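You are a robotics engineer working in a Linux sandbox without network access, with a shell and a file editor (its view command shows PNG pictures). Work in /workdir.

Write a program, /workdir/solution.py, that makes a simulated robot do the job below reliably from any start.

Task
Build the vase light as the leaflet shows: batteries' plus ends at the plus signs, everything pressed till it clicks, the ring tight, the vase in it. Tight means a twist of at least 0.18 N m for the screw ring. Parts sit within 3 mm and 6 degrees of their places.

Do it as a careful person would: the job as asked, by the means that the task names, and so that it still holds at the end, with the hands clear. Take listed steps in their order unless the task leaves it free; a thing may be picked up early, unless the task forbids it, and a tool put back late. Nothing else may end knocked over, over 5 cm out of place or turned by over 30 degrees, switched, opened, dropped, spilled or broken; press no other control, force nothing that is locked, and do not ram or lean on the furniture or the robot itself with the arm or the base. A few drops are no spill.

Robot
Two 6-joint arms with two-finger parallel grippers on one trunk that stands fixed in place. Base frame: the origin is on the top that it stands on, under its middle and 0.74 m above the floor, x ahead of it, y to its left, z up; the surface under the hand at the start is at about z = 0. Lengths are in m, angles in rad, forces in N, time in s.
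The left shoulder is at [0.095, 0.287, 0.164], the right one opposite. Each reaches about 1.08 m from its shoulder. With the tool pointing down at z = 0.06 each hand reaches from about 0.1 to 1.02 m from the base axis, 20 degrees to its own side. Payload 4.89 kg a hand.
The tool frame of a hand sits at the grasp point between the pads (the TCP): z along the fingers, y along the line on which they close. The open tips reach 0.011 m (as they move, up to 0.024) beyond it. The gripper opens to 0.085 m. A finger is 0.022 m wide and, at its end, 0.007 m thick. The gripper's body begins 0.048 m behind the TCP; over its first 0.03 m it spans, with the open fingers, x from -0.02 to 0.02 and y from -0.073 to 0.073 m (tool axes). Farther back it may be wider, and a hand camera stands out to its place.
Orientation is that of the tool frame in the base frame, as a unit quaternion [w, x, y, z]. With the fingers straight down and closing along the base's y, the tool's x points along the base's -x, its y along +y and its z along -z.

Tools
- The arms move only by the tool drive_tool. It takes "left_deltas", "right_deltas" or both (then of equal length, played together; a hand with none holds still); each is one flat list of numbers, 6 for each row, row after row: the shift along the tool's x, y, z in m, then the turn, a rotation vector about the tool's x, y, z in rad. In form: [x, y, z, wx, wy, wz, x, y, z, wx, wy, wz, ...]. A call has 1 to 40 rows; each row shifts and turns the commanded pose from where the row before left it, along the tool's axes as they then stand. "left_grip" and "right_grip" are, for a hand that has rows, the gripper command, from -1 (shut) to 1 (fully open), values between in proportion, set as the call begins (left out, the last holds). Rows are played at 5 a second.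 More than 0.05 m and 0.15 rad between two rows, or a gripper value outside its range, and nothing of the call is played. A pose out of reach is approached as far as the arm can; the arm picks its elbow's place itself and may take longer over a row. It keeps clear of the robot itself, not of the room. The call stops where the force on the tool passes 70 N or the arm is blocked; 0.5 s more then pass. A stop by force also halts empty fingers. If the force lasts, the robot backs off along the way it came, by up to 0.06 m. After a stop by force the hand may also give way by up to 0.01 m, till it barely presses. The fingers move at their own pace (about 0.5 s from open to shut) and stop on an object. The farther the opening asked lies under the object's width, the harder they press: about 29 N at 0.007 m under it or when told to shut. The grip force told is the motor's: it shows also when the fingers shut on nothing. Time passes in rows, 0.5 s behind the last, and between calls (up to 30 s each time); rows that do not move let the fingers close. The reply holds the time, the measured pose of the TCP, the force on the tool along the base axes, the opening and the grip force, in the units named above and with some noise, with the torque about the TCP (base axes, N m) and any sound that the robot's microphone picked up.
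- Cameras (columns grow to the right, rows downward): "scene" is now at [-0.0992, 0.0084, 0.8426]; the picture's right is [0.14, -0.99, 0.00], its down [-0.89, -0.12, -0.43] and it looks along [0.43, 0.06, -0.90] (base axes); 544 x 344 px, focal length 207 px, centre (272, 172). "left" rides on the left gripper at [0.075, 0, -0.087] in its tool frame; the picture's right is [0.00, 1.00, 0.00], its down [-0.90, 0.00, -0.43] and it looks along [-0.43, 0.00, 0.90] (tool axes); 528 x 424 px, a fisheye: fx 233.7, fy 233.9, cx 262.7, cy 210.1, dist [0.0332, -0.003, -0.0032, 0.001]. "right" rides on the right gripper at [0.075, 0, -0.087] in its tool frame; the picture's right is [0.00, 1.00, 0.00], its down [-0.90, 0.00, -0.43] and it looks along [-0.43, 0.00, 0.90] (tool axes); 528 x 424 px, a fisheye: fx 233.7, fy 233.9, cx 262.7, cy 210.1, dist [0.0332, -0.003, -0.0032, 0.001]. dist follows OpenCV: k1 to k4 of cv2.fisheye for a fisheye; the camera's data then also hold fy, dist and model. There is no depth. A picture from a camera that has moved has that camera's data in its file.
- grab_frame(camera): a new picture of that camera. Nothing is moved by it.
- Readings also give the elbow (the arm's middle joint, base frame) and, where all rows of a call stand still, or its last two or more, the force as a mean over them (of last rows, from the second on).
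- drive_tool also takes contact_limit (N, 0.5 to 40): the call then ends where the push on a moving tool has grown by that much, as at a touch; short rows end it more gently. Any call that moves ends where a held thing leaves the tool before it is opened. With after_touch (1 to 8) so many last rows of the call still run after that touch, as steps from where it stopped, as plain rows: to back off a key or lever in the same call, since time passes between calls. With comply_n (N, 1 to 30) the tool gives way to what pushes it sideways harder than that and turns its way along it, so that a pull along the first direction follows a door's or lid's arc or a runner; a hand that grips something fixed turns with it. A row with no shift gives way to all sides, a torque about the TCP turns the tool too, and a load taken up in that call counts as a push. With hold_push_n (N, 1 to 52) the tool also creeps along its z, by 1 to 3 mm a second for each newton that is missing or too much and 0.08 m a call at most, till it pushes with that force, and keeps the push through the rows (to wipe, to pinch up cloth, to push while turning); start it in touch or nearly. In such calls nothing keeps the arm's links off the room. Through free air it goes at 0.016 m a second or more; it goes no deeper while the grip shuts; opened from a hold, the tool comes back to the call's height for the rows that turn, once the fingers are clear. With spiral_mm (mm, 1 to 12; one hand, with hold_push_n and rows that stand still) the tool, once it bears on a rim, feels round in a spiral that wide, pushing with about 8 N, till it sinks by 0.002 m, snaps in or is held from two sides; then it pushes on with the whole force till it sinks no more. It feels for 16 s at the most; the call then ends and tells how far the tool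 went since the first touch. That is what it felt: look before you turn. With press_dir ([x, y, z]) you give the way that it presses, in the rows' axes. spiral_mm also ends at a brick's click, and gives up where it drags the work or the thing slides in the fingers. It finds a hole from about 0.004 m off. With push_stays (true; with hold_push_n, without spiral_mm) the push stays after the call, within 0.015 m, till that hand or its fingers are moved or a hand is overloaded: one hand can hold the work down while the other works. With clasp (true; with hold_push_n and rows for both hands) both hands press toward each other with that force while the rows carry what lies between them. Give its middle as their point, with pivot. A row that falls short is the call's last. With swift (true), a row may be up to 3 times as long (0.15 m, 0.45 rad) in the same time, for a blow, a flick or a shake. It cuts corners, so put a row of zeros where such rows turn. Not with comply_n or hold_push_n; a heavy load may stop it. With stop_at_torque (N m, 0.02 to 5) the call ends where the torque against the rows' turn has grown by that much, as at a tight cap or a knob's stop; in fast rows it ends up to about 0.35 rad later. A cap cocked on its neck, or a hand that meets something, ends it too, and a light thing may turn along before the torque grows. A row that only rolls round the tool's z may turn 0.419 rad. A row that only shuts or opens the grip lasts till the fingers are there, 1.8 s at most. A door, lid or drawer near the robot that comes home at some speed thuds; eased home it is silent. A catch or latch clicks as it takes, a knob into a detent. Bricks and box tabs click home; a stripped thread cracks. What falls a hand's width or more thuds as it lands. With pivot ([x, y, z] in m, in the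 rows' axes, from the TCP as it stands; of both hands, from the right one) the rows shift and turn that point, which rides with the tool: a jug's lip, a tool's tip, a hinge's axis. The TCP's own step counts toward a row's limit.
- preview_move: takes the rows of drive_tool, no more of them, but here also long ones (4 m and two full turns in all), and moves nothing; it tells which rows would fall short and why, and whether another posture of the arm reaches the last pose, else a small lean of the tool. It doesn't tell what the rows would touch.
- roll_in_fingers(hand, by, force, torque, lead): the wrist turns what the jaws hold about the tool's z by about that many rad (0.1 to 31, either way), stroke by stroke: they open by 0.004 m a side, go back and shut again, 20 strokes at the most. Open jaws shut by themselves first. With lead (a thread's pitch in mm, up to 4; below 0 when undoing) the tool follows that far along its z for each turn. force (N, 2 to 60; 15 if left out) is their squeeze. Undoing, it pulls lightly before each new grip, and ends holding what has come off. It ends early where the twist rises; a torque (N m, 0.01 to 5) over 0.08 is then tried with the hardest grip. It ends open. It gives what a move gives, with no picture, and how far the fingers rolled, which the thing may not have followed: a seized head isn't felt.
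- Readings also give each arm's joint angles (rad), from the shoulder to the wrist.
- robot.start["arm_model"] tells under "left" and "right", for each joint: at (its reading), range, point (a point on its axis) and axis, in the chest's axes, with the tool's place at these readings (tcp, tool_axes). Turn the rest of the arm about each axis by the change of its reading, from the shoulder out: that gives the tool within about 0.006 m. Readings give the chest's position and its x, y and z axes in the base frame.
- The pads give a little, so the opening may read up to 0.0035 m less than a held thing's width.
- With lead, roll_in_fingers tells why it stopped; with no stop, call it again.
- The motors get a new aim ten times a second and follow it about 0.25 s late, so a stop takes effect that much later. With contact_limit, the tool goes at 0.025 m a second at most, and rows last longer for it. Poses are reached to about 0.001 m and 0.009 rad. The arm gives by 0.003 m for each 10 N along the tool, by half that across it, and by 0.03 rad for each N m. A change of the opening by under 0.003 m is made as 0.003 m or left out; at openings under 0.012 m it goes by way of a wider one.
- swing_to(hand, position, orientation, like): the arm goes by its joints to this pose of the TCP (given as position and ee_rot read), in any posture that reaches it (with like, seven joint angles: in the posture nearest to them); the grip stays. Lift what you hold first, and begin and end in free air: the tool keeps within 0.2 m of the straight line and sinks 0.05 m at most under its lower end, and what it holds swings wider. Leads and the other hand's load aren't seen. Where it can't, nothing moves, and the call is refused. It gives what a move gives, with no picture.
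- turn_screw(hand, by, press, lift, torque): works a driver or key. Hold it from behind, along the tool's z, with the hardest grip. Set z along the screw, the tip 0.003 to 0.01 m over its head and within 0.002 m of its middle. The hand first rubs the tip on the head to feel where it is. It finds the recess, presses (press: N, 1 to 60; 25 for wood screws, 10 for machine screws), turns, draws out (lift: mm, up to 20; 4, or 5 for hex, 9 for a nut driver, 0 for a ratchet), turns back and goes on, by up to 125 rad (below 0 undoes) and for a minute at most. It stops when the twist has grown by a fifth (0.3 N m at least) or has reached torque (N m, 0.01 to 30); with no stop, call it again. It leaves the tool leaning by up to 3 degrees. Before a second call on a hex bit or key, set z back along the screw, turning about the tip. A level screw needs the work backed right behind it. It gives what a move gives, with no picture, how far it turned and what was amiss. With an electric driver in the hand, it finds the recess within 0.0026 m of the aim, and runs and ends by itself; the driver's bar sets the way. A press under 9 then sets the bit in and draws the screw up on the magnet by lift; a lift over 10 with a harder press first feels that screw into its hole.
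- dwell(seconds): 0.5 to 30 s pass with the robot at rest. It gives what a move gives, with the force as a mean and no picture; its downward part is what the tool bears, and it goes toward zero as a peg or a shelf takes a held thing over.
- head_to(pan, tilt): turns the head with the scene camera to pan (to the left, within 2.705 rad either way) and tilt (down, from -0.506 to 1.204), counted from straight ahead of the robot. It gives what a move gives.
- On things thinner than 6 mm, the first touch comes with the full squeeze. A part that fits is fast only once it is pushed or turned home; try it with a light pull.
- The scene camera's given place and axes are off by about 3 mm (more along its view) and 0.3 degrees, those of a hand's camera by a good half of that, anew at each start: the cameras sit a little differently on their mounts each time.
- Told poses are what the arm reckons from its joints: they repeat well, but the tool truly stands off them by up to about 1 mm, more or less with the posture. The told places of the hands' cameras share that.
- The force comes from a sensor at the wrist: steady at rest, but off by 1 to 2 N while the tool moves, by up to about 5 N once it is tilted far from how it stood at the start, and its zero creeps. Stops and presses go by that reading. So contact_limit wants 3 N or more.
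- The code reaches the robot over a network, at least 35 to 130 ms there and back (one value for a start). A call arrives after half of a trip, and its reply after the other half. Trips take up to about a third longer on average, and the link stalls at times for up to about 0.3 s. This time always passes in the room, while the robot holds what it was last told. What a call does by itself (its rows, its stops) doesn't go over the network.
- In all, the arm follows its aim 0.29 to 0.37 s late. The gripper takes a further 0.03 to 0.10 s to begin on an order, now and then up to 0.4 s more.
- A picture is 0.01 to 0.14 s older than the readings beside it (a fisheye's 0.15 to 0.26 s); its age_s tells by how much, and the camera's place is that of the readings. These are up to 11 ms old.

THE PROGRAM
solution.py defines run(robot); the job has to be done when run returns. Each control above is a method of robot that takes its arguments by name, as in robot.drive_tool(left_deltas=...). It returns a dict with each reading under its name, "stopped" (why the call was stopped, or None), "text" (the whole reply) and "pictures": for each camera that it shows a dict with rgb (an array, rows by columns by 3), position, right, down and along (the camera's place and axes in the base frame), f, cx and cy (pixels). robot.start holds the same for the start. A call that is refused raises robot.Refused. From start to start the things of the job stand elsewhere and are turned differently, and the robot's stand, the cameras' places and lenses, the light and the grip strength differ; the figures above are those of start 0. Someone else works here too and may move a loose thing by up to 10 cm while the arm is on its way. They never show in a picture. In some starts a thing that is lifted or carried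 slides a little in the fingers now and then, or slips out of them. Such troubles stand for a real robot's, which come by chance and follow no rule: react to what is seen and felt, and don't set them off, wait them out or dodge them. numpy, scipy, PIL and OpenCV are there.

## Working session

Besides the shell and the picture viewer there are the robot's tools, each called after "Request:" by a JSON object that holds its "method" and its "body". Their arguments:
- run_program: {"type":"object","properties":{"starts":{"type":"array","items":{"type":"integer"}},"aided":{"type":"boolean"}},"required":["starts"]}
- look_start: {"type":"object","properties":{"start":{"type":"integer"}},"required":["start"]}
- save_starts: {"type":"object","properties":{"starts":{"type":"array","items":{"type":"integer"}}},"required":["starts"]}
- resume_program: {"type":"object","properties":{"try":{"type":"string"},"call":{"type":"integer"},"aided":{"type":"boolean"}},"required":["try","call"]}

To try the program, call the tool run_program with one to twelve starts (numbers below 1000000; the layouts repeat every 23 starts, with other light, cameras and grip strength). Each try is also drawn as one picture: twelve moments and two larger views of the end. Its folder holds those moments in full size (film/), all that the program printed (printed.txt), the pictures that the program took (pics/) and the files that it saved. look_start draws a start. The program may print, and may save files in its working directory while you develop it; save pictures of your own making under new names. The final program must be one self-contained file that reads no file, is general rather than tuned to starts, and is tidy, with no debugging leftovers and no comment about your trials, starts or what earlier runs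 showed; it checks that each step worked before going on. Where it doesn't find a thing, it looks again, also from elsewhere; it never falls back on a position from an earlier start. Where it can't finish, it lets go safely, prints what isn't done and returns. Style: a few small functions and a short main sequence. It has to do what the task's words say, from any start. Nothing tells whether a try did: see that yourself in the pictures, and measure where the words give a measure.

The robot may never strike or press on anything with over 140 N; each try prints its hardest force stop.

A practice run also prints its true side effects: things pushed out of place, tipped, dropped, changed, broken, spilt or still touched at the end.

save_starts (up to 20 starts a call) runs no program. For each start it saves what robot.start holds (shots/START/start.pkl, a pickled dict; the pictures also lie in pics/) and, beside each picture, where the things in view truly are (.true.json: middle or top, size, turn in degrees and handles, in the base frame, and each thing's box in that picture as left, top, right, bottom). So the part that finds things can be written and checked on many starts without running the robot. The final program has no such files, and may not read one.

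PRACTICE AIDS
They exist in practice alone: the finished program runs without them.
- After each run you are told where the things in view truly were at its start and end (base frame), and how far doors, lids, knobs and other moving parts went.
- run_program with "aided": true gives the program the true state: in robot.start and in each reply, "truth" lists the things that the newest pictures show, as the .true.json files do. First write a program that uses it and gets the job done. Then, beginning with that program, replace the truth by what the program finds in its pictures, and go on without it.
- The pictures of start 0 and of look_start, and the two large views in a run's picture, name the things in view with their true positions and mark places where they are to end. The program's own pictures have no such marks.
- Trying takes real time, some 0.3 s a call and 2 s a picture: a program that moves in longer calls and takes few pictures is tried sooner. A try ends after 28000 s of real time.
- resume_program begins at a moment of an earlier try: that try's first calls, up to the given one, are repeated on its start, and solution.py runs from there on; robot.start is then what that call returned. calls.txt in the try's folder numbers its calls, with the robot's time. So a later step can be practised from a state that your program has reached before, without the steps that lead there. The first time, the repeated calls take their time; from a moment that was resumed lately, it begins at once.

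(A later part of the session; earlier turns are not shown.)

Request:
{"method": "run_program", "body": {"starts": [104,121,143,165,48,76,101,126,155,205], "aided": true}}

```text
start 104: the program ran to its end; ended at 135 s after 76 calls; force stops 0; side effects: none; picture: runs/019_start104/film.png
truly, at the start (base frame, m): walnut plinth middle [0.23, -0.274, 0.021], turned -4.0 degrees; diffuser cap middle [0.287, -0.483, 0.008], turned 149.0 degrees; orange bud vase middle [0.411, -0.393, 0.058], turned 126.0 degrees; battery middle [0.069, 0.192, 0.015], turned -37.0 degrees; battery middle [0.104, 0.165, 0.015], turned -37.0 degrees; battery cover middle [0.163, -0.047, 0.01], turned -120.0 degrees; lamp puck middle [0.452, -0.241, 0.012], turned 20.0 degrees; screw ring middle [0.441, -0.484, 0.016], turned 127.0 degrees; dimmer knob middle [0.082, -0.173, 0.009], turned -163.0 degrees; leaflet middle [0.538, -0.012, 0.133], turned -38.0 degrees; dome nut middle [0.543, -0.602, 0.009], turned -45.0 degrees; dome nut middle [0.582, -0.641, 0.009], turned -45.0 degrees; dome nut middle [0.621, -0.68, 0.009], turned -45.0 degrees; corner post middle [0.601, -0.552, 0.054], turned -45.0 degrees; corner post middle [0.636, -0.587, 0.054], turned -45.0 degrees; dome nut middle [0.66, -0.719, 0.009], turned -45.0 degrees
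truly, at the end (base frame, m): walnut plinth middle [0.23, -0.274, 0.021], turned -4.0 degrees; diffuser cap middle [0.287, -0.483, 0.008], turned 149.0 degrees; orange bud vase middle [0.411, -0.393, 0.058], turned 126.0 degrees; battery middle [0.163, -0.257, 0.019], turned -4.0 degrees; battery middle [0.125, 0.008, 0.007], turned 162.0 degrees; battery cover middle [0.163, -0.047, 0.01], turned -120.0 degrees; lamp puck middle [0.452, -0.241, 0.012], turned 20.0 degrees; screw ring middle [0.441, -0.484, 0.016], turned 127.0 degrees; dimmer knob middle [0.082, -0.173, 0.009], turned -163.0 degrees; cell holder middle [0.085, 0.179, 0.006], turned -37.0 degrees
first battery: the first battery is not in the fingers
second battery: the second battery is not in the fingers
second battery: no hand gets at the second battery
second battery: no hand gets at the second battery
second battery: no hand gets at the second battery
Not done: the second battery is not in its place
cpu 3.2

start 121: the program ran to its end; ended at 283 s after 178 calls; force stops 0; side effects: none; picture: runs/019_start121/film.png
truly, at the start (base frame, m): walnut plinth middle [0.23, 0.377, 0.021], turned -138.0 degrees; diffuser cap middle [0.058, 0.299, 0.008], turned 121.0 degrees; orange bud vase middle [0.212, 0.018, 0.058], turned -68.0 degrees; battery middle [0.308, 0.66, 0.015], turned -75.0 degrees; battery middle [0.319, 0.617, 0.015], turned -75.0 degrees; battery cover middle [0.112, 0.628, 0.01], turned 14.0 degrees; lamp puck middle [0.244, 0.195, 0.012], turned -107.0 degrees; screw ring middle [0.086, 0.145, 0.016], turned 63.0 degrees; dimmer knob middle [0.171, 0.772, 0.009], turned -83.0 degrees; lantern roof middle [0.41, -0.27, 0.028], turned -90.0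 degrees; cell holder middle [0.313, 0.64, 0.006], turned -75.0 degrees; corner post middle [0.285, -0.265, 0.054], turned -90.0 degrees; corner post middle [0.285, -0.315, 0.054], turned -90.0 degrees; corner post middle [0.285, -0.215, 0.054], turned -90.0 degrees; corner post middle [0.285, -0.165, 0.054], turned -90.0 degrees
truly, at the end (base frame, m): walnut plinth middle [0.291, 0.37, 0.021], turned -134.0 degrees; diffuser cap middle [0.058, 0.299, 0.008], turned 121.0 degrees; orange bud vase middle [0.212, 0.018, 0.058], turned -68.0 degrees; battery cover middle [0.336, 0.399, 0.037], turned 46.0 degrees; lamp puck middle [0.256, 0.317, 0.041], turned -104.0 degrees; screw ring middle [0.086, 0.145, 0.016], turned 63.0 degrees; dimmer knob middle [0.171, 0.772, 0.009], turned -83.0 degrees
slid battery cover [ 1.3 -0.5  6.9]
diffuser cap: the right hand did not arrive
diffuser cap: the fingers don't get down beside the diffuser cap
diffuser cap: the fingers don't get down beside the diffuser cap
diffuser cap: the fingers don't get down beside the diffuser cap
Not done: the diffuser cap is not in its place
cpu 10.2

start 143: the program ran to its end; ended at 397 s after 260 calls; force stops 0; side effects: none; picture: runs/019_start143/film.png
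truly, at the start (base frame, m): walnut plinth middle [0.325, 0.311, 0.021], turned -51.0 degrees; diffuser cap middle [0.316, 0.124, 0.008], turned 101.0 degrees; orange bud vase middle [0.207, -0.108, 0.058], turned 54.0 degrees; battery middle [0.429, 0.559, 0.015], turned -110.0 degrees; battery middle [0.414, 0.517, 0.015], turned -110.0 degrees; battery cover middle [0.242, 0.606, 0.01], turned -4.0 degrees; lamp puck middle [0.114, 0.215, 0.012], turned 172.0 degrees; screw ring middle [0.128, 0.014, 0.016], turned -178.0 degrees; dimmer knob middle [0.277, 0.493, 0.009], turned -161.0 degrees; leaflet middle [0.612, 0.182, 0.133], turned -77.0 degrees; cell holder middle [0.422, 0.539, 0.006], turned -110.0 degrees; corner post middle [0.285, -0.265, 0.054], turned -90.0 degrees
truly, at the end (base frame, m): walnut plinth middle [0.339, 0.315, 0.021], turned -67.0 degrees; diffuser cap middle [0.374, 0.263, 0.05], turned 98.0 degrees; orange bud vase middle [0.374, 0.262, 0.118], turned 112.0 degrees; battery cover middle [0.329, 0.367, 0.037], turned -67.0 degrees; screw ring middle [0.374, 0.263, 0.052], turned -151.0 degrees; dimmer knob middle [0.311, 0.29, 0.039], turned 98.0 degrees; leaflet middle [0.612, 0.182, 0.133], turned -77.0 degrees; cell holder middle [0.422, 0.539, 0.006], turned -110.0 degrees
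diffuser cap: the diffuser cap does not go in
cpu 6.6

start 165: the program ran to its end; ended at 398 s after 240 calls; force stops 0; side effects: none; picture: runs/019_start165/film.png
truly, at the start (base frame, m): walnut plinth middle [0.248, -0.095, 0.021], turned -21.0 degrees; diffuser cap middle [0.414, -0.172, 0.008], turned 26.0 degrees; orange bud vase middle [0.393, -0.352, 0.058], turned 9.0 degrees; battery middle [0.217, 0.249, 0.015], turned -97.0 degrees; battery middle [0.212, 0.205, 0.015], turned -97.0 degrees; battery cover middle [0.2, 0.428, 0.01], turned -87.0 degrees; lamp puck middle [0.211, 0.053, 0.012], turned -147.0 degrees; screw ring middle [0.05, -0.129, 0.016], turned -169.0 degrees; dimmer knob middle [0.325, 0.402, 0.009], turned -62.0 degrees; leaflet middle [0.634, -0.122, 0.133], turned -99.0 degrees; cell holder middle [0.215, 0.228, 0.006], turned -97.0 degrees
truly, at the end (base frame, m): walnut plinth middle [0.249, -0.095, 0.021], turned -23.0 degrees; diffuser cap middle [0.31, -0.108, 0.05], turned 22.0 degrees; orange bud vase middle [0.311, -0.108, 0.118], turned 52.0 degrees; battery cover middle [0.205, -0.064, 0.037], turned 157.0 degrees; screw ring middle [0.311, -0.108, 0.052], turned -47.0 degrees; dimmer knob middle [0.246, -0.133, 0.039], turned -38.0 degrees; leaflet middle [0.634, -0.122, 0.133], turned -99.0 degrees
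slid dimmer knob [ 0.3 -0.9  1.6]
dimmer knob: the dimmer knob does not go in
cpu 11.7

start 48: the program ran to its end; ended at 122 s after 71 calls; force stops 0; side effects: none; picture: runs/019_start48/film.png
truly, at the start (base frame, m): walnut plinth middle [0.179, -0.071, 0.021], turned -161.0 degrees; diffuser cap middle [0.162, -0.364, 0.008], turned 15.0 degrees; orange bud vase middle [0.355, -0.116, 0.058], turned -180.0 degrees; battery middle [0.214, 0.216, 0.015], turned -82.0 degrees; battery middle [0.22, 0.172, 0.015], turned -82.0 degrees; battery cover middle [0.326, 0.136, 0.01], turned 167.0 degrees; lamp puck middle [0.33, -0.3, 0.012], turned -126.0 degrees; screw ring middle [0.314, -0.369, 0.016], turned -177.0 degrees; leaflet middle [0.559, -0.285, 0.133], turned -78.0 degrees; corner post middle [0.285, -0.565, 0.054], turned -90.0 degrees; corner post middle [0.285, -0.615, 0.054], turned -90.0 degrees
truly, at the end (base frame, m): walnut plinth middle [0.179, -0.071, 0.021], turned -161.0 degrees; diffuser cap middle [0.162, -0.364, 0.008], turned 15.0 degrees; orange bud vase middle [0.355, -0.116, 0.058], turned -180.0 degrees; battery middle [0.247, -0.061, 0.025], turned -162.0 degrees; battery middle [0.22, 0.172, 0.015], turned -82.0 degrees; battery cover middle [0.326, 0.136, 0.01], turned 167.0 degrees; lamp puck middle [0.33, -0.3, 0.012], turned -126.0 degrees; screw ring middle [0.314, -0.369, 0.016], turned -177.0 degrees; dimmer knob middle [0.078, 0.289, 0.009], turned 45.0 degrees; corner post middle [0.285, -0.665, 0.054], turned -90.0 degrees; corner post middle [0.285, -0.615, 0.054], turned -90.0 degrees; corner post middle [0.285, -0.715, 0.054], turned -90.0 degrees; corner post middle [0.285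, -0.565, 0.054], turned -90.0 degrees; dome nut middle [0.208, -0.67, 0.009], turned -90.0 degrees; dome nut middle [0.208, -0.615, 0.009], turned -90.0 degrees; dome nut middle [0.208, -0.725, 0.009], turned -90.0 degrees
slid first battery [-0.1 -0.7  2.1]
first battery: the first battery does not go in
first battery: the first battery is not in the fingers
first battery: the first battery is nowhere to be seen
first battery: the first battery is nowhere to be seen
Not done: the first battery is not in its place
cpu 3.8

start 76: the program ran to its end; ended at 239 s after 164 calls; force stops 0; side effects: vl diffuser is still touched; picture: runs/019_start76/film.png
truly, at the start (base frame, m): walnut plinth middle [0.284, 0.398, 0.021], turned -58.0 degrees; diffuser cap middle [0.414, 0.176, 0.008], turned 105.0 degrees; orange bud vase middle [0.119, -0.05, 0.058], turned -54.0 degrees; battery middle [0.616, 0.537, 0.015], turned -129.0 degrees; battery middle [0.588, 0.503, 0.015], turned -129.0 degrees; battery cover middle [0.531, 0.331, 0.01], turned -31.0 degrees; lamp puck middle [0.276, 0.043, 0.012], turned 179.0 degrees; screw ring middle [0.112, 0.067, 0.016], turned -85.0 degrees; dimmer knob middle [0.41, 0.495, 0.009], turned 143.0 degrees; leaflet middle [0.506, 0.034, 0.133], turned -128.0 degrees; cell holder middle [0.603, 0.521, 0.006], turned -129.0 degrees
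truly, at the end (base frame, m): walnut plinth middle [0.315, 0.347, 0.021], turned -103.0 degrees; diffuser cap middle [0.313, 0.283, 0.182], turned 123.0 degrees; orange bud vase middle [0.119, -0.05, 0.058], turned -54.0 degrees; battery cover middle [0.339, 0.395, 0.037], turned 77.0 degrees; lamp puck middle [0.313, 0.284, 0.041], turned -133.0 degrees; screw ring middle [0.112, 0.067, 0.016], turned -85.0 degrees; leaflet middle [0.506, 0.034, 0.133], turned -128.0 degrees; cell holder middle [0.603, 0.521, 0.006], turned -129.0 degrees
slid first battery [-0.7 -0.2 -1.5]
diffuser cap: the diffuser cap does not go in
diffuser cap: the diffuser cap does not go in
diffuser cap: the diffuser cap does not go in
diffuser cap: the diffuser cap does not go in
Not done: the diffuser cap is not in its place
cpu 6.9

start 101: the program ran to its end; ended at 484 s after 267 calls; force stops 0; side effects: none; picture: runs/019_start101/film.png
truly, at the start (base frame, m): walnut plinth middle [0.36, 0.372, 0.021], turned 112.0 degrees; diffuser cap middle [0.263, 0.148, 0.008], turned -89.0 degrees; orange bud vase middle [0.107, 0.117, 0.058], turned 28.0 degrees; battery middle [0.562, 0.536, 0.015], turned -112.0 degrees; battery middle [0.546, 0.496, 0.015], turned -112.0 degrees; battery cover middle [0.291, 0.622, 0.01], turned -86.0 degrees; lamp puck middle [0.135, 0.264, 0.012], turned -41.0 degrees; dimmer knob middle [0.494, 0.424, 0.009], turned -66.0 degrees; leaflet middle [0.503, -0.033, 0.133], turned -140.0 degrees; cell holder middle [0.554, 0.517, 0.006], turned -112.0 degrees
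truly, at the end (base frame, m): walnut plinth middle [0.361, 0.373, 0.021], turned 112.0 degrees; diffuser cap middle [0.326, 0.425, 0.05], turned -24.0 degrees; orange bud vase middle [0.327, 0.426, 0.118], turned 112.0 degrees; battery cover middle [0.369, 0.32, 0.037], turned -68.0 degrees; screw ring middle [0.326, 0.426, 0.052], turned -76.0 degrees; dimmer knob middle [0.39, 0.397, 0.039], turned -54.0 degrees; leaflet middle [0.503, -0.033, 0.133], turned -140.0 degrees; cell holder middle [0.554, 0.517, 0.006], turned -112.0 degrees
dimmer knob: the dimmer knob does not go in
dimmer knob: the dimmer knob does not go in
cpu 14.5

start 126: the program ran to its end; ended at 423 s after 254 calls; force stops 0; side effects: none; picture: runs/019_start126/film.png
truly, at the start (base frame, m): walnut plinth middle [0.183, -0.095, 0.021], turned 29.0 degrees; diffuser cap middle [0.353, -0.071, 0.008], turned 121.0 degrees; orange bud vase middle [0.356, -0.31, 0.058], turned 142.0 degrees; battery middle [0.357, 0.225, 0.015], turned -86.0 degrees; battery middle [0.36, 0.181, 0.015], turned -86.0 degrees; battery cover middle [0.196, 0.269, 0.01], turned -11.0 degrees; lamp puck middle [0.413, -0.187, 0.012], turned -125.0 degrees; screw ring middle [0.245, -0.477, 0.016], turned -128.0 degrees; dimmer knob middle [0.461, 0.063, 0.009], turned -80.0 degrees; leaflet middle [0.605, -0.226, 0.133], turned -91.0 degrees; cell holder middle [0.358, 0.204, 0.006], turned -86.0 degrees
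truly, at the end (base frame, m): walnut plinth middle [0.183, -0.095, 0.021], turned 29.0 degrees; diffuser cap middle [0.232, -0.055, 0.05], turned 118.0 degrees; orange bud vase middle [0.231, -0.054, 0.118], turned 149.0 degrees; battery cover middle [0.132, -0.11, 0.037], turned -151.0 degrees; screw ring middle [0.232, -0.055, 0.052], turned 66.0 degrees; dimmer knob middle [0.211, -0.121, 0.039], turned -106.0 degrees; cell holder middle [0.359, 0.204, 0.006], turned -86.0 degrees
slid second battery [0.7 0.  1.6]
slid battery cover [ 0.8 -0.   1.6]
cpu 6.4

start 155: the program ran to its end; ended at 439 s after 227 calls; force stops 0; side effects: none; picture: runs/019_start155/film.png
truly, at the start (base frame, m): walnut plinth middle [0.3, 0.429, 0.021], turned -95.0 degrees; diffuser cap middle [0.254, 0.23, 0.008], turned -14.0 degrees; orange bud vase middle [0.231, 0.101, 0.058], turned 38.0 degrees; battery middle [0.633, 0.516, 0.015], turned -141.0 degrees; battery middle [0.599, 0.488, 0.015], turned -141.0 degrees; battery cover middle [0.528, 0.612, 0.01], turned -14.0 degrees; lamp puck middle [0.126, 0.043, 0.012], turned 116.0 degrees; screw ring middle [0.152, 0.184, 0.016], turned 21.0 degrees; dimmer knob middle [0.657, 0.64, 0.009], turned -123.0 degrees; leaflet middle [0.521, 0.032, 0.133], turned -117.0 degrees; cell holder middle [0.617, 0.503, 0.006], turned -141.0 degrees
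truly, at the end (base frame, m): walnut plinth middle [0.301, 0.429, 0.021], turned -96.0 degrees; diffuser cap middle [0.307, 0.366, 0.049], turned 24.0 degrees; orange bud vase middle [0.306, 0.367, 0.118], turned 99.0 degrees; battery cover middle [0.318, 0.479, 0.037], turned -96.0 degrees; screw ring middle [0.306, 0.366, 0.052], turned -136.0 degrees; dimmer knob middle [0.264, 0.421, 0.039], turned 24.0 degrees; leaflet middle [0.521, 0.032, 0.133], turned -117.0 degrees
slid battery cover [ 1.3  0.  -1.2]
slid dimmer knob [-0.9 -0.2 -2.4]
cpu 51.9

start 205: the program ran to its end; ended at 333 s after 203 calls; force stops 0; side effects: none; picture: runs/019_start205/film.png
truly, at the start (base frame, m): walnut plinth middle [0.343, 0.579, 0.021], turned 46.0 degrees; diffuser cap middle [0.308, 0.068, 0.008], turned 81.0 degrees; orange bud vase middle [0.273, 0.3, 0.058], turned -77.0 degrees; battery middle [0.237, 0.775, 0.015], turned -87.0 degrees; battery middle [0.239, 0.731, 0.015], turned -87.0 degrees; battery cover middle [0.345, 0.891, 0.01], turned -117.0 degrees; lamp puck middle [0.248, 0.411, 0.012], turned -176.0 degrees; screw ring middle [0.085, 0.281, 0.016], turned 2.0 degrees; dimmer knob middle [0.142, 0.739, 0.009], turned 91.0 degrees; corner post middle [0.285, -0.065, 0.054], turned -90.0 degrees; corner post middle [0.285, -0.115, 0.054], turned -90.0 degrees; cell holder middle [0.238, 0.754, 0.006], turned -87.0 degrees; corner post middle [0.285, -0.165, 0.054], turned -90.0 degrees; dome nut middle [0.208, -0.06, 0.009], turned -90.0 degrees; post holder middle [0.285, -0.14, 0.012], turned -90.0 degrees; lantern roof middle [0.41, -0.17, 0.028], turned -90.0 degrees
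truly, at the end (base frame, m): walnut plinth middle [0.351, 0.589, 0.021], turned 46.0 degrees; diffuser cap middle [0.385, 0.642, 0.05], turned 167.0 degrees; orange bud vase middle [0.273, 0.3, 0.058], turned -77.0 degrees; battery cover middle [0.306, 0.56, 0.037], turned -134.0 degrees; screw ring middle [0.085, 0.281, 0.016], turned 2.0 degrees; dimmer knob middle [0.142, 0.739, 0.009], turned 91.0 degrees; dome nut middle [0.208, -0.06, 0.009], turned -90.0 degrees; corner post middle [0.285, -0.065, 0.054], turned -90.0 degrees
slid diffuser cap [ 1.3 -0.4  4.2]
screw ring: the fingers don't get down beside the screw ring
screw ring: the fingers don't get down beside the screw ring
screw ring: the fingers don't get down beside the screw ring
screw ring: the fingers don't get down beside the screw ring
Not done: the screw ring is not in its place
cpu 20.0
```

```bash
cd /workdir && wc -l src/*.py dev/*.py && cat src/a_head.py src/b_kit.py src/c_body.py
```

```text
   65 src/a_head.py
   45 src/b_kit.py
   94 src/c_body.py
   75 src/d_see.py
  113 src/d_z_room.py
  224 src/e_arm.py
  297 src/f_job.py
   30 dev/aided.py
   34 dev/base0.py
   66 dev/base1.py
   36 dev/chk1.py
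   31 dev/chk2.py
   52 dev/fake.py
   36 dev/feas.py
   51 dev/fit1.py
   18 dev/fit2.py
   26 dev/geo.py
   41 dev/hook.py
   39 dev/kin.py
   29 dev/layouts.py
    8 dev/lib.py
   11 dev/probe_head.py
   10 dev/sheet.py
   10 dev/show.py
   10 dev/t.py
 1451 total
"""Builds the vase light: batteries, cover, lamp puck, diffuser cap, screw ring, knob and vase.

Lengths are in m, angles in rad, forces in N. A pose is a 4 x 4 matrix in the base frame; a
thing's own frame lies under its middle, with x along its length.
"""
from dataclasses import dataclass, replace

import cv2
import numpy as np
from numpy.linalg import inv, norm
from scipy.ndimage import map_coordinates
from scipy.optimize import least_squares
from scipy.sparse.csgraph import dijkstra
from scipy.spatial.distance import cdist
from scipy.spatial.transform import Rotation


class Trouble(Exception):
    """A step did not work."""


# ---------------------------------------------------------------------------- poses

UP = np.array([0.0, 0.0, 1.0])
TOOL_DOWN = np.diag([-1.0, 1.0, -1.0, 1.0])


def frame(position, rotation):
    result = np.zeros(rotation.shape[:-2] + (4, 4))
    result[..., :3, :3], result[..., :3, 3], result[..., 3, 3] = rotation, position, 1.0
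    return result


def pose(x=0.0, y=0.0, z=0.0, yaw=0.0, pitch=0.0):
    return frame([x, y, z], Rotation.from_euler("ZY", [yaw, pitch]).as_matrix())


def spins(count):
    return np.array([pose(yaw=yaw) for yaw in np.linspace(0, 2 * np.pi, count, endpoint=False)])


def transformed(by, points):
    return points @ np.swapaxes(by[..., :3, :3], -1, -2) + by[..., None, :3, 3]


def step_between(a, b):
    """The shift and the rotation vector that lead from pose a to pose b, along a's axes."""
    change = inv(a) @ b
    return np.concatenate([change[..., :3, 3], Rotation.from_matrix(change[..., :3, :3]).as_rotvec()], -1)


def stepped(a, step):
    return a @ frame(step[..., :3], Rotation.from_rotvec(step[..., 3:]).as_matrix())


def line(a, b, spacing=0.04):
    """Poses along the straight way from a to b, without a."""
    step = step_between(a, b)
    count = int(max(norm(step[:3]) / spacing, norm(step[3:]) / 0.14)) + 1
    return stepped(a, np.outer(np.arange(1, count + 1) / count, step))


def apart(a, b):
    return norm(a[:2, 3] - b[:2, 3])

# ---------------------------------------------------------------------------- the kit

@dataclass(frozen=True)
class Part:
    name: str
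    size: tuple             # length, width, height
    corner: float           # radius of the outline's corners
    grip_at: tuple          # where the TCP stands to hold it
    handle: tuple           # length and width of what the fingers close on
    seat: tuple = ()        # x, y, z and yaw of its place, in the plinth's frame
    rests: float = 0        # how high over its place it rests before it is pressed in; 0 if it needs no press

    @property
    def kind(self):
        return self.name.split()[-1]

    @property
    def is_round(self):
        return self.size[0] == self.size[1]

    def width_in(self, grip):
        return norm(grip[:2, 1] * self.handle)

    def opening_for(self, grip):
        return self.width_in(grip) + 0.018

    def on(self, plinth):
        return plinth @ pose(*self.seat)


COLLAR, SHAFT, BAY = (0.062, 0.012), (0.012, -0.036), (-0.052, 0.012)
PLINTH = Part("plinth", (0.2, 0.11, 0.03), 0.008, (*COLLAR, 0.054), (0.044, 0.044))
# A battery's x points to its plus end.
BATTERY = Part("first battery", (0.05, 0.014, 0.014), 0, (0, 0, 0.028), (0.05, 0.014), (-0.068, 0.012, 0.012, np.pi / 2), 0.004)
SECOND_BATTERY = replace(BATTERY, name="second battery", seat=(-0.036, 0.012, 0.012, np.pi / 2))
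COVER = Part("battery cover", (0.086, 0.061, 0.019), 0.004, (0, 0, 0.032), (0.03, 0.014), (*BAY, 0.027), 0.0015)
PUCK = Part("lamp puck", (0.032, 0.032, 0.023), 0.016, (0, 0, 0.037), (0.032, 0.032), (*COLLAR, 0.03), 0.009)
CAP = Part("diffuser cap", (0.041, 0.041, 0.015), 0.0205, (0, 0, 0.026), (0.041, 0.041), (*COLLAR, 0.042))
RING = Part("screw ring", (0.056, 0.056, 0.032), 0.028, (0, 0, 0.028), (0.055, 0.055), (*COLLAR, 0.04))
KNOB = Part("dimmer knob", (0.022, 0.022, 0.017), 0.011, (0, 0, 0.027), (0.021, 0.021), (*SHAFT, 0.03), 0.0015)
VASE = Part("vase", (0.056, 0.056, 0.115), 0.028, (0, 0, 0.11), (0.034, 0.034), (*COLLAR, 0.06))
STEPS = [BATTERY, SECOND_BATTERY, COVER, PUCK, CAP, RING, KNOB, VASE]
THREAD_PITCH, THREAD_ANGLE = 0.002, 4 * np.pi



# ---------------------------------------------------------------------------- the robot's shape

SIDE = {"left": 1, "right": -1}
UPPER_ARM, FOREARM, WRIST_STEP, WRIST_ASIDE, HAND_LENGTH = 0.425, 0.392, 0.1, 0.134, 0.242
FINGERTIPS = 0.024  # how far the shut fingers reach beyond the TCP
# Joints are counted as: heading, lift, elbow, and the hand's pitch, tilt and roll.
JOINT_LOW = np.array([-2.9, -1.5, 0.3, -1.0, -1.0, -2.9])
JOINT_HIGH = np.array([2.9, 1.8, 2.73, 1.0, 1.0, 2.9])
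JOINT_COST = np.array([1.0, 0.8, 0.6, 0.5, 0.5, 0.3])
COLUMN, TRUNK, HAND = slice(0, 3), slice(0, 13), slice(24, None)  # groups of an arm's spheres


def shoulder_of(hand):
    return np.array([0.06, 0.42 * SIDE[hand], 0.164])


def joints_at(hand, tools):
    """The joints, elbow up, that reach these poses of the TCP; NaN where there are none."""
    wrist = tools[..., :3, 3] - HAND_LENGTH * tools[..., :3, 2] - shoulder_of(hand)
    with np.errstate(invalid="ignore"):
        out = np.sqrt(wrist[..., 0] ** 2 + wrist[..., 1] ** 2 - WRIST_ASIDE ** 2)
        heading = np.angle((wrist[..., 0] + 1j * wrist[..., 1]) * (np.nan_to_num(out) + 1j * SIDE[hand] * WRIST_ASIDE))
        turned = Rotation.from_euler("z", -heading) * Rotation.from_matrix((tools @ TOOL_DOWN)[..., :3, :3])
        pitch, tilt, roll = turned.as_euler("YXZ").T
        ahead, above = out - WRIST_STEP * np.cos(pitch), wrist[..., 2] + WRIST_STEP * np.sin(pitch)
        elbow = np.arccos((ahead ** 2 + above ** 2 - UPPER_ARM ** 2 - FOREARM ** 2) / (2 * UPPER_ARM * FOREARM))
    lift = np.arctan2(ahead, above) - np.arctan2(FOREARM * np.sin(elbow), UPPER_ARM + FOREARM * np.cos(elbow))
    return np.stack([heading, lift, elbow, pitch, tilt, roll], -1)


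def hand_spheres(opening, load):
    """Rows of x, y, z and radius that cover the gripper, its camera and its load, in the tool's frame."""
    spheres = [(0, 0, z, 0.042) for z in (-0.26, -0.22, -0.18, -0.14, -0.1)]
    spheres += [(0.075, 0, -0.1, 0.028), (0.04, 0, -0.115, 0.025), (-0.04, 0, -0.125, 0.025)]
    for side in (-1, 1):
        pad = side * opening / 2
        spheres += [(0, side * 0.052, -0.064, 0.022), (0, pad + side * 0.016, -0.035, 0.018),
                    (0, pad + side * 0.004, -0.008, 0.013), (0, pad + side * 0.002, 0.012, 0.012)]
    if load:
        radius = max(load.size[:2]) / 2
        spheres += [(0, 0, load.grip_at[2] - share * load.size[2], radius) for share in (0.3, 0.6)]
    return np.array(spheres)


def arm_shape(hand, joints, opening=0.085, load=None):
    """For each row of joints: the TCP's pose, and spheres that cover the whole arm."""
    heading, lift, elbow, pitch = (joints[:, i, None] for i in range(4))
    ahead = np.hstack([np.cos(heading), np.sin(heading), 0 * heading])
    inward = SIDE[hand] * np.cross(ahead, UP)
    shoulder = shoulder_of(hand) + 0 * ahead
    bend = shoulder + UPPER_ARM * (ahead * np.sin(lift) + UP * np.cos(lift))
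    wrist = bend + FOREARM * (ahead * np.sin(lift + elbow) + UP * np.cos(lift + elbow))
    knee = wrist + WRIST_ASIDE * inward
    flange = knee + WRIST_STEP * (ahead * np.cos(pitch) - UP * np.sin(pitch))
    axes = (Rotation.from_euler("z", joints[:, 0]) * Rotation.from_euler("YXZ", joints[:, 3:])).as_matrix() @ TOOL_DOWN[:3, :3]
    tools = frame(flange + HAND_LENGTH * axes[..., 2], axes)
    links = [(shoulder - 0.13 * UP, shoulder, 0.064, 3),
             (shoulder + 0.05 * inward, shoulder + 0.158 * inward, 0.06, 3),
             (shoulder + 0.138 * inward, bend + 0.138 * inward, 0.054, 7),
             (bend + 0.03 * inward, bend + 0.16 * inward, 0.06, 3),
             (bend, wrist, 0.043, 8),
             (wrist - 0.03 * inward, knee, 0.042, 4),
             (knee, flange, 0.042, 3)]
    covers = hand_spheres(opening, load)
    centres = [np.linspace(a, b, count, axis=1) for a, b, _, count in links] + [transformed(tools, covers[:, :3])]
    radii = np.concatenate([[radius] * count for *_, radius, count in links] + [covers[:, 3]])
    return tools, np.dstack([np.hstack(centres), np.tile(radii, (len(joints), 1))])


def gap_to_spheres(spheres, others):
    """For each set of spheres, the smallest gap to the others (one set for all, or one for each)."""
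    a, b = spheres[..., :3], others[..., :3]
    squared = (a * a).sum(-1)[..., None] + (b * b).sum(-1)[..., None, :] - 2 * a @ np.swapaxes(b, -1, -2)
    return (np.sqrt(np.abs(squared)) - spheres[..., 3, None] - others[..., None, :, 3]).min((-1, -2))


def gap_to_blocks(spheres, blocks):
    """The same for blocks, each given by the pose of its foot, its size and its corner radius."""
    gap = np.full(len(spheres), np.inf)
    for foot, size, corner in blocks:
        half = np.array(size) / 2
        outside = np.abs(transformed(inv(foot), spheres[..., :3]) - half * UP) - half + [corner, corner, 0]
        sideways = norm(np.maximum(outside[..., :2], 0), axis=-1) - corner
        distance = np.hypot(np.maximum(sideways, 0), np.maximum(outside[..., 2], 0))
        gap = np.minimum(gap, (distance - spheres[..., 3]).min(-1))
    return gap


CAMERA_POST = [(pose(), (0.095, 0.095, 0.09), 0.047),
               (pose(-0.025, 0, 0.085), (0.2, 0.056, 0.018), 0.0),
               (pose(0, 0, 0.1, pitch=-0.24), (0.05, 0.04, 0.28), 0.02),
               (pose(-0.07, 0, 0.35, pitch=-0.1), (0.07, 0.05, 0.6), 0.025)]
```

```bash
cd /workdir && cat src/d_see.py src/d_z_room.py dev/aided.py dev/hook.py dev/build.sh
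```

```text
# ---------------------------------------------------------------------------- pictures

CELL = 0.005
TABLE_GRID = np.stack(np.meshgrid(np.arange(-0.5, 1.1, CELL), np.arange(-1.0, 1.3, CELL), [0.0], indexing="ij"), -1)[:, :, 0]


def blurred(image, sigma):
    return cv2.GaussianBlur(image.astype(np.float32), (0, 0), sigma)


class Picture:
    """One picture, with the camera's pose and a mask of the pixels that show neither robot nor lens rim."""

    def __init__(self, shot, spheres, mount=None):
        self.shot = shot
        self.told = frame(shot["position"], Rotation.from_matrix(np.array([shot[k] for k in ("right", "down", "along")]).T).as_matrix())
        self.camera = self.told if mount is None else stepped(self.told, mount)
        self.rgb = blurred(shot["rgb"], 0.7)
        rows, columns = np.indices(self.rgb.shape[:2])
        self.open = np.uint8(np.hypot(columns - shot["cx"], rows - shot["cy"]) < (255 if "dist" in shot else np.inf))
        self.cover(spheres)
        red, green, blue = np.log(blurred(shot["rgb"], 1.0) + 4).transpose(2, 0, 1)
        self.colour = np.dstack([(red + green) / 2, red - green, green - blue])
        self.wood = self.find_wood()

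    def pixels(self, points, camera=None):
        x, y, z = np.moveaxis(transformed(inv(self.camera if camera is None else camera), points), -1, 0)
        shot = self.shot
        if "dist" in shot:
            angle = np.minimum(np.arctan2(np.hypot(x, y), z), 1.7)
            scale = angle * np.polyval([*shot["dist"][::-1], 1], angle ** 2) / (np.hypot(x, y) + 1e-12)
        else:
            scale = 1 / np.maximum(z, 0.01)
        return np.stack([shot["cx"] + shot["f"] * x * scale, shot["cy"] + shot.get("fy", shot["f"]) * y * scale], -1)

    def sample(self, image, points):
        """The image's values where these points (rows by columns by 3) appear; 0 outside of it."""
        return cv2.remap(image, self.pixels(points).astype(np.float32), None, cv2.INTER_LINEAR)

    def cover(self, spheres):
        angles = np.linspace(0, 2 * np.pi, 20)[:, None]
        for *centre, radius in spheres:
            sight = centre - self.camera[:3, 3]
            distance, radius = norm(sight), radius + 0.004
            if distance > 1.2 * radius and sight @ self.camera[:3, 2] > -0.2 * distance:
                across = np.linalg.svd(sight[None])[2][1:] * radius / np.sqrt(1 - (radius / distance) ** 2)
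                outline = self.pixels(centre + np.cos(angles) * across[0] + np.sin(angles) * across[1])
                cv2.fillPoly(self.open, [outline.clip(-5000, 5000).astype(np.int32)], 0)

    def find_wood(self):
        """Turns self.colour into differences from the bare table nearby; gives the table's mask."""
        between_arms = self.sample(self.colour * self.open[..., None], TABLE_GRID[110:200, 100:380]).reshape(-1, 3)
        warm = between_arms[(between_arms[:, 1] > 0.03) & (between_arms[:, 2] > 0.15)]
        typical = np.median(warm[warm[:, 0] > np.percentile(warm[:, 0], 70) - 0.4], axis=0)
        local = typical
        for spread in ([0.6, 0.1, 0.13], [0.35, 0.08, 0.11]):
            wood = (norm((self.colour - local) / spread, axis=2) < 1) * self.open
            small = cv2.resize(np.dstack([self.colour, self.open]) * wood[..., None], None, fx=0.125, fy=0.125, interpolation=cv2.INTER_AREA)
            small = blurred(small, 2.5) + 0.05 * blurred(small, 8) + 1e-4 * np.append(typical, 1)
            local = cv2.resize(small[..., :3] / small[..., 3:], wood.shape[::-1]).astype(np.float32)
        self.colour -= local
        return np.float32(norm(self.colour / spread, axis=2) < 1) * self.open


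def find_table(picture):
    """The pose of the table's far left corner; x points away from the robot, y to the left."""
    wood = np.uint8(picture.sample(picture.wood, TABLE_GRID) > 0.5)
    wood = cv2.morphologyEx(cv2.medianBlur(wood, 3), cv2.MORPH_OPEN, np.ones((9, 9), np.uint8))
    _, labels, stats, _ = cv2.connectedComponentsWithStats(wood)
    points = TABLE_GRID[(stats[labels, cv2.CC_STAT_AREA] > 800) & (wood > 0)][::5, :2]
    yaws = np.radians(np.arange(-70, 70, 0.5))
    yaw = yaws[np.argmin([np.ptp(points @ [np.cos(yaw), np.sin(yaw)]) for yaw in yaws])]
    return pose(yaw=yaw) @ pose(*(points @ pose(yaw=yaw)[:2, :2]).max(0))


# ---------------------------------------------------------------------------- what stands where

class Room:
    def __init__(self, robot):
        self.robot = robot
        self.arms = []
        self.table = self.leaflet = None
        self.places = {}        # part: its pose, for those that stand somewhere known
        self.last_seen = {}
        self.fitted = []
        self.bare = np.zeros(TABLE_GRID.shape[:2], bool)
        self.holder = self.bare.copy()      # where the batteries' holder stands, which looks like wood

    def blocks(self, without=()):
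        fixed = [(self.table @ pose(0.52, 0, -1), (1.0, 6.0, 3.0), 0.0),                  # the wall behind the table
                 (self.table @ pose(0, 0.8, -1), (6.0, 1.0, 3.0), 0.0),                   # the window beside it
                 (self.leaflet @ pose(pitch=0.52) @ pose(0.05), (0.1, 0.43, 0.31), 0.0)]
        places = dict(self.places)
        if PLINTH in places and PLINTH not in without:
            places.update({part: part.on(places[PLINTH]) for part in self.fitted})
        return CAMERA_POST + fixed + [(place, part.size, part.corner) for part, place in places.items() if part not in without]

    def is_bare(self, spot, part, margin):
        radius = np.hypot(*part.size[:2]) / 2 + margin
        nearby = norm(TABLE_GRID - spot[:3, 3], axis=2) < radius
        ball = np.array([[[*spot[:2, 3], 0.01, radius]]])
        return nearby.any() and self.bare[nearby].mean() > 0.98 and gap_to_blocks(ball, self.blocks())[0] > 0

    def can_slide(self, way):
        """Whether the plinth stays on the bare table and off all things as it goes through these poses."""
        rim = np.array([[x, y, 0.015] for x in np.linspace(-0.1, 0.1, 9) for y in np.linspace(-0.055, 0.055, 5)])
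        points = transformed(np.array([self.places[PLINTH], *way]), rim)
        spheres = np.insert(points, 3, 0.0, axis=2)
        gaps = gap_to_blocks(spheres, self.blocks(without=[PLINTH]))
        left_behind = np.abs(transformed(inv(self.places[PLINTH]), points[-1])[:, :2]) > [0.125, 0.08]
        cells = np.round((points[-1, left_behind.any(1), :2] - TABLE_GRID[0, 0, :2]) / CELL).astype(int)
        return gaps[1:].min() > min(gaps[0], 0.035) - 0.002 and self.bare[tuple(cells.T)].all()

    def picture(self, arm=None):
        camera = arm.hand if arm else "scene"
        shot = self.robot.grab_frame(camera=camera)["pictures"][camera]
        picture = Picture(shot, np.vstack([a.spheres()[0] for a in self.arms]), arm.mount if arm else None)
        self.bare = (self.bare | (picture.sample(picture.wood, TABLE_GRID) > 0.9)) & ~self.holder
        for part, place in self.places.items():
            if part.kind == "battery" and 0.004 < place[2, 3] < 0.01:
                self.holder |= norm(TABLE_GRID - place[:3, 3], axis=2) < 0.05
        return picture

    def lost(self, part, tool):
        self.places.pop(part, None)
        self.last_seen[part] = tool

    def views_of(self, arm, point, heights):
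        """Poses of the TCP from which its camera looks down on the point, their joints, and how well each does."""
        cameras = np.array([pose(point[0, 3] + x, point[1, 3] + y, z) for z in heights
                            for x in np.linspace(-0.1, 0.1, 5) for y in np.linspace(-0.1, 0.1, 5)])
        tools = (cameras[:, None] @ spins(12) @ TOOL_DOWN @ pose(-0.04)).reshape(-1, 4, 4)
        joints = joints_at(arm.hand, tools)
        off = norm((tools @ pose(0.04))[:, :2, 3] - point[:2, 3], axis=1)
        fine = (arm.clearance(joints, self.blocks(), 0.085, arm.load) > 0.015) & (joints[:, 2] > 0.6)
        return tools, np.nan_to_num(joints), np.where(fine, -10 * off, -np.inf)

    def look_at(self, arms, point):
        """Takes a picture from high over this point, with the hand that gets there best."""
        options = []
        for arm in arms:
            tools, joints, merit = self.views_of(arm, point, (0.3, 0.36))
            merit -= norm((joints - joints_at(arm.hand, arm.aim)) * JOINT_COST, axis=1)
            options.append((merit.max(), arm, tools[merit.argmax()]))
        merit, arm, tool = max(options, key=lambda option: option[0])
        if np.isfinite(merit):
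            arm.travel([tool], None if arm.load else 0.085)
            self.notice(self.picture(arm))

    def viewpoints(self):
        return [self.leaflet @ pose(-ahead, left) for ahead, left in
                [(0.26, 0.36), (0.26, -0.08), (0.42, 0.14), (0.1, 0.2), (0.45, 0.5), (0.42, -0.25), (0.05, 0.55)]]

    def survey(self, arms):
        self.arms = arms
        scene = self.picture()
        self.table = find_table(scene)
        self.leaflet = self.find_leaflet(scene)
        for arm in arms:
            arm.retreat = arm_shape(arm.hand, arm.stands()[-1:])[1][0, TRUNK]
        for point in self.viewpoints()[:2]:
            self.look_at(arms, point)

    def search(self, arms, part):
        points = self.viewpoints()
        if part in self.last_seen:
            points.sort(key=lambda point: apart(point, self.last_seen[part]))
            points.insert(0, self.last_seen[part])
        for point in points:
            if part not in self.places:
                self.look_at(arms, point)
        if part not in self.places:
            raise Trouble(f"the {part.name} is nowhere to be seen")
        return self.places[part]

    def calibrate(self, arm):
        """Measures how the hand's camera sits, from three views of the plinth."""
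        pictures = []
        for roll, height in ((-1.5, 0.17), (0, 0.24), (1.5, 0.15)):
            tools, joints, merit = self.views_of(arm, self.places[PLINTH], [height])
            merit -= abs(joints[:, 5] - roll)
            if np.isfinite(merit).any():
                arm.travel([tools[merit.argmax()]], 0.085)
                pictures.append(self.picture(arm))
        arm.mount = np.zeros(6)



# ---- practice only: the eyes are fed with the truth
def true_pose(t):
    k=t['name'].split()[-1]; yaw=np.radians(t['yaw'])+(np.pi/2 if k=='battery' else 0)
    return pose(*t['centre'][:2],t['centre'][2]-0.007 if k=='battery' else max(0,t['foot_top_z'][0]),yaw)
def _notice(self,picture):
    seen=[]
    for t in self.robot.truth:
        P=true_pose(t); k=t['name'].split()[-1]
        if 'holder' in t['name'] or t['name'].startswith(('corner','dome')): continue
        parts=[p for p in STEPS+[PLINTH] if p.kind==k and p not in self.fitted and p not in seen and not any(a.load==p for a in self.arms)]
        if k=='battery':
            if P[2,3]>0.0105: continue
            parts.sort(key=lambda p: apart(self.places[p],P) if p in self.places else 0.03)
        if parts and P[2,3]<0.02: self.places[parts[0]]=P; seen.append(parts[0])
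    return seen
def _locate(self,arm,part):
    seen=self.notice(self.picture(arm))
    if arm.load:
        for t in self.robot.truth:
            if t['name'].split()[-1]==arm.load.kind:
                c=transformed(inv(arm.tool),np.array([t['centre']]))[0]; d=c-transformed(arm.held,np.array([[0,0,arm.load.size[2]/2]]))[0]
                if 0.0015<norm(d*[1,0,1])<0.015 and abs(d[1])<.004: arm.held=pose(d[0]*(abs(d[0])>.0013),0,d[2])@arm.held; print('slid',arm.load.name,(d*1000).round(1))
    if part in seen: return True
    print('not seen',part.name); self.lost(part,self.places[part]); return False
def _leaflet(self,scene):
    t=[t for t in self.robot.truth+(self.robot.start.get('truth') or []) if t['name']=='leaflet']
    if not t: return pose(.515,.36 if self.table[1,3]<1.04 else .38)
    return pose(*t[0]['centre'][:2],0,np.radians(t[0]['yaw']+90))@pose(-.0965)
Room.notice=_notice; Room.locate=_locate; Room.find_leaflet=_leaflet

# ---- practice only: a log of all calls and the pictures with their truth
import pickle as _pk, sys as _sys, time as _time
_LOG=open('log.txt','w',buffering=1); _print=print
def print(*a):
    _print(*a,file=_LOG); s=' '.join(map(str,a))
    if (': ' in s and not s.startswith(('#',' '))) or s.startswith(('slid','NO CL','cpu','not seen')): _print(s[:120])
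class _Spy:
    def __init__(s,r): s._r=r; s.start=r.start; s.Refused=r.Refused; s.truth=r.start.get('truth') or []; s.n=0; s.last={k:v for k,v in r.start.items() if k!='pictures'}; s.seen={}
    def __getattr__(s,name):
        def call(**kw):
            f=_sys._getframe(1); who=[]; room=None; part=None
            while f and len(who)<9:
                who.append(f.f_code.co_name); o=f.f_locals.get('self')
                if isinstance(o,Room): room=o
                if part is None and isinstance(f.f_locals.get('part'),Part): part=f.f_locals['part'].name
                f=f.f_back
            who=[w for w in who if w not in('drive','follow','run_route','picture','_core_run','run','fit','<module>','_locate','_run_code','_run_module_as_main')][:3]
            r=getattr(s._r,name)(**kw); s.n+=1
            if name=='grab_frame':
                s.truth=r.get('truth') or []; c=kw['camera']
                _pk.dump(dict(pic=r['pictures'][c],truth=s.truth,pose=s.last,who=who,part=part,camera=c,n=s.n,
                    arms={a.hand:dict(aim=a.aim,opening=a.opening,load=a.load and a.load.name,held=a.held,mount=a.mount) for a in room.arms},table=room.table,leaflet=room.leaflet,
                    places={p.name:v for p,v in room.places.items()},fitted=[p.name for p in room.fitted]),open(f'p{s.n:03d}.pkl','wb'))
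                print(f'#{s.n} pic {c} {part} {who}')
                for t in s.truth:
                    k=t['name']; cur=(t['centre'],t['yaw'],t['tilt'])
                    if k!='battery' and k in s.seen and k.split()[-1] in [p.kind for p in STEPS+[PLINTH]] and norm(np.subtract(cur[0],s.seen[k][0]))>0.0025 and not any(a.load and a.load.kind==k.split()[-1] for a in room.arms): print('      moved',k,s.seen[k],'->',cur)
                    s.seen[k]=cur
                    for a in room.arms:
                        if a.load and a.load.kind==k.split()[-1] and norm(np.subtract(t['centre'],a.tool[:3,3]))<0.08:
                            print('      in hand',k,(transformed(inv(a.tool),np.array([t['centre']]))[0]*1000).round(1),'tilt',t['tilt'],'size',t['size'],t['foot_top_z'])
            else:
                s.last={k:v for k,v in r.items() if k!='pictures'}; h='left' if 'left_deltas' in kw else 'right'
                ex=[l for l in r['text'].split('\n') if not l.startswith(('t:','left_','right_','chest','head','left joints','right joints'))]
                print(f"#{s.n} t{r['t']:.0f} {h[0]} {'<'.join(who)} n{len(kw.get(h+'_deltas',[]))//6}",r[h+'_position'],'F',r[h+'_contact_force'],'w',r[h+'_gripper_width'],r[h+'_grasp_force'],*[e[:150] for e in ex])
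            return r
        return call
_core_run=run
def run(robot):
    t=_time.process_time(); _core_run(_Spy(robot)); print('cpu',round(_time.process_time()-t,1))
#!/bin/bash
# build.sh [aided|spy|final]
cd /workdir; cat src/*.py > solution.py
[ "$1" = aided ] && cat dev/aided.py >> solution.py
[ "$1" != final ] && cat dev/hook.py >> solution.py
python3 -c "import ast;ast.parse(open('solution.py').read())"; wc -l solution.py
```

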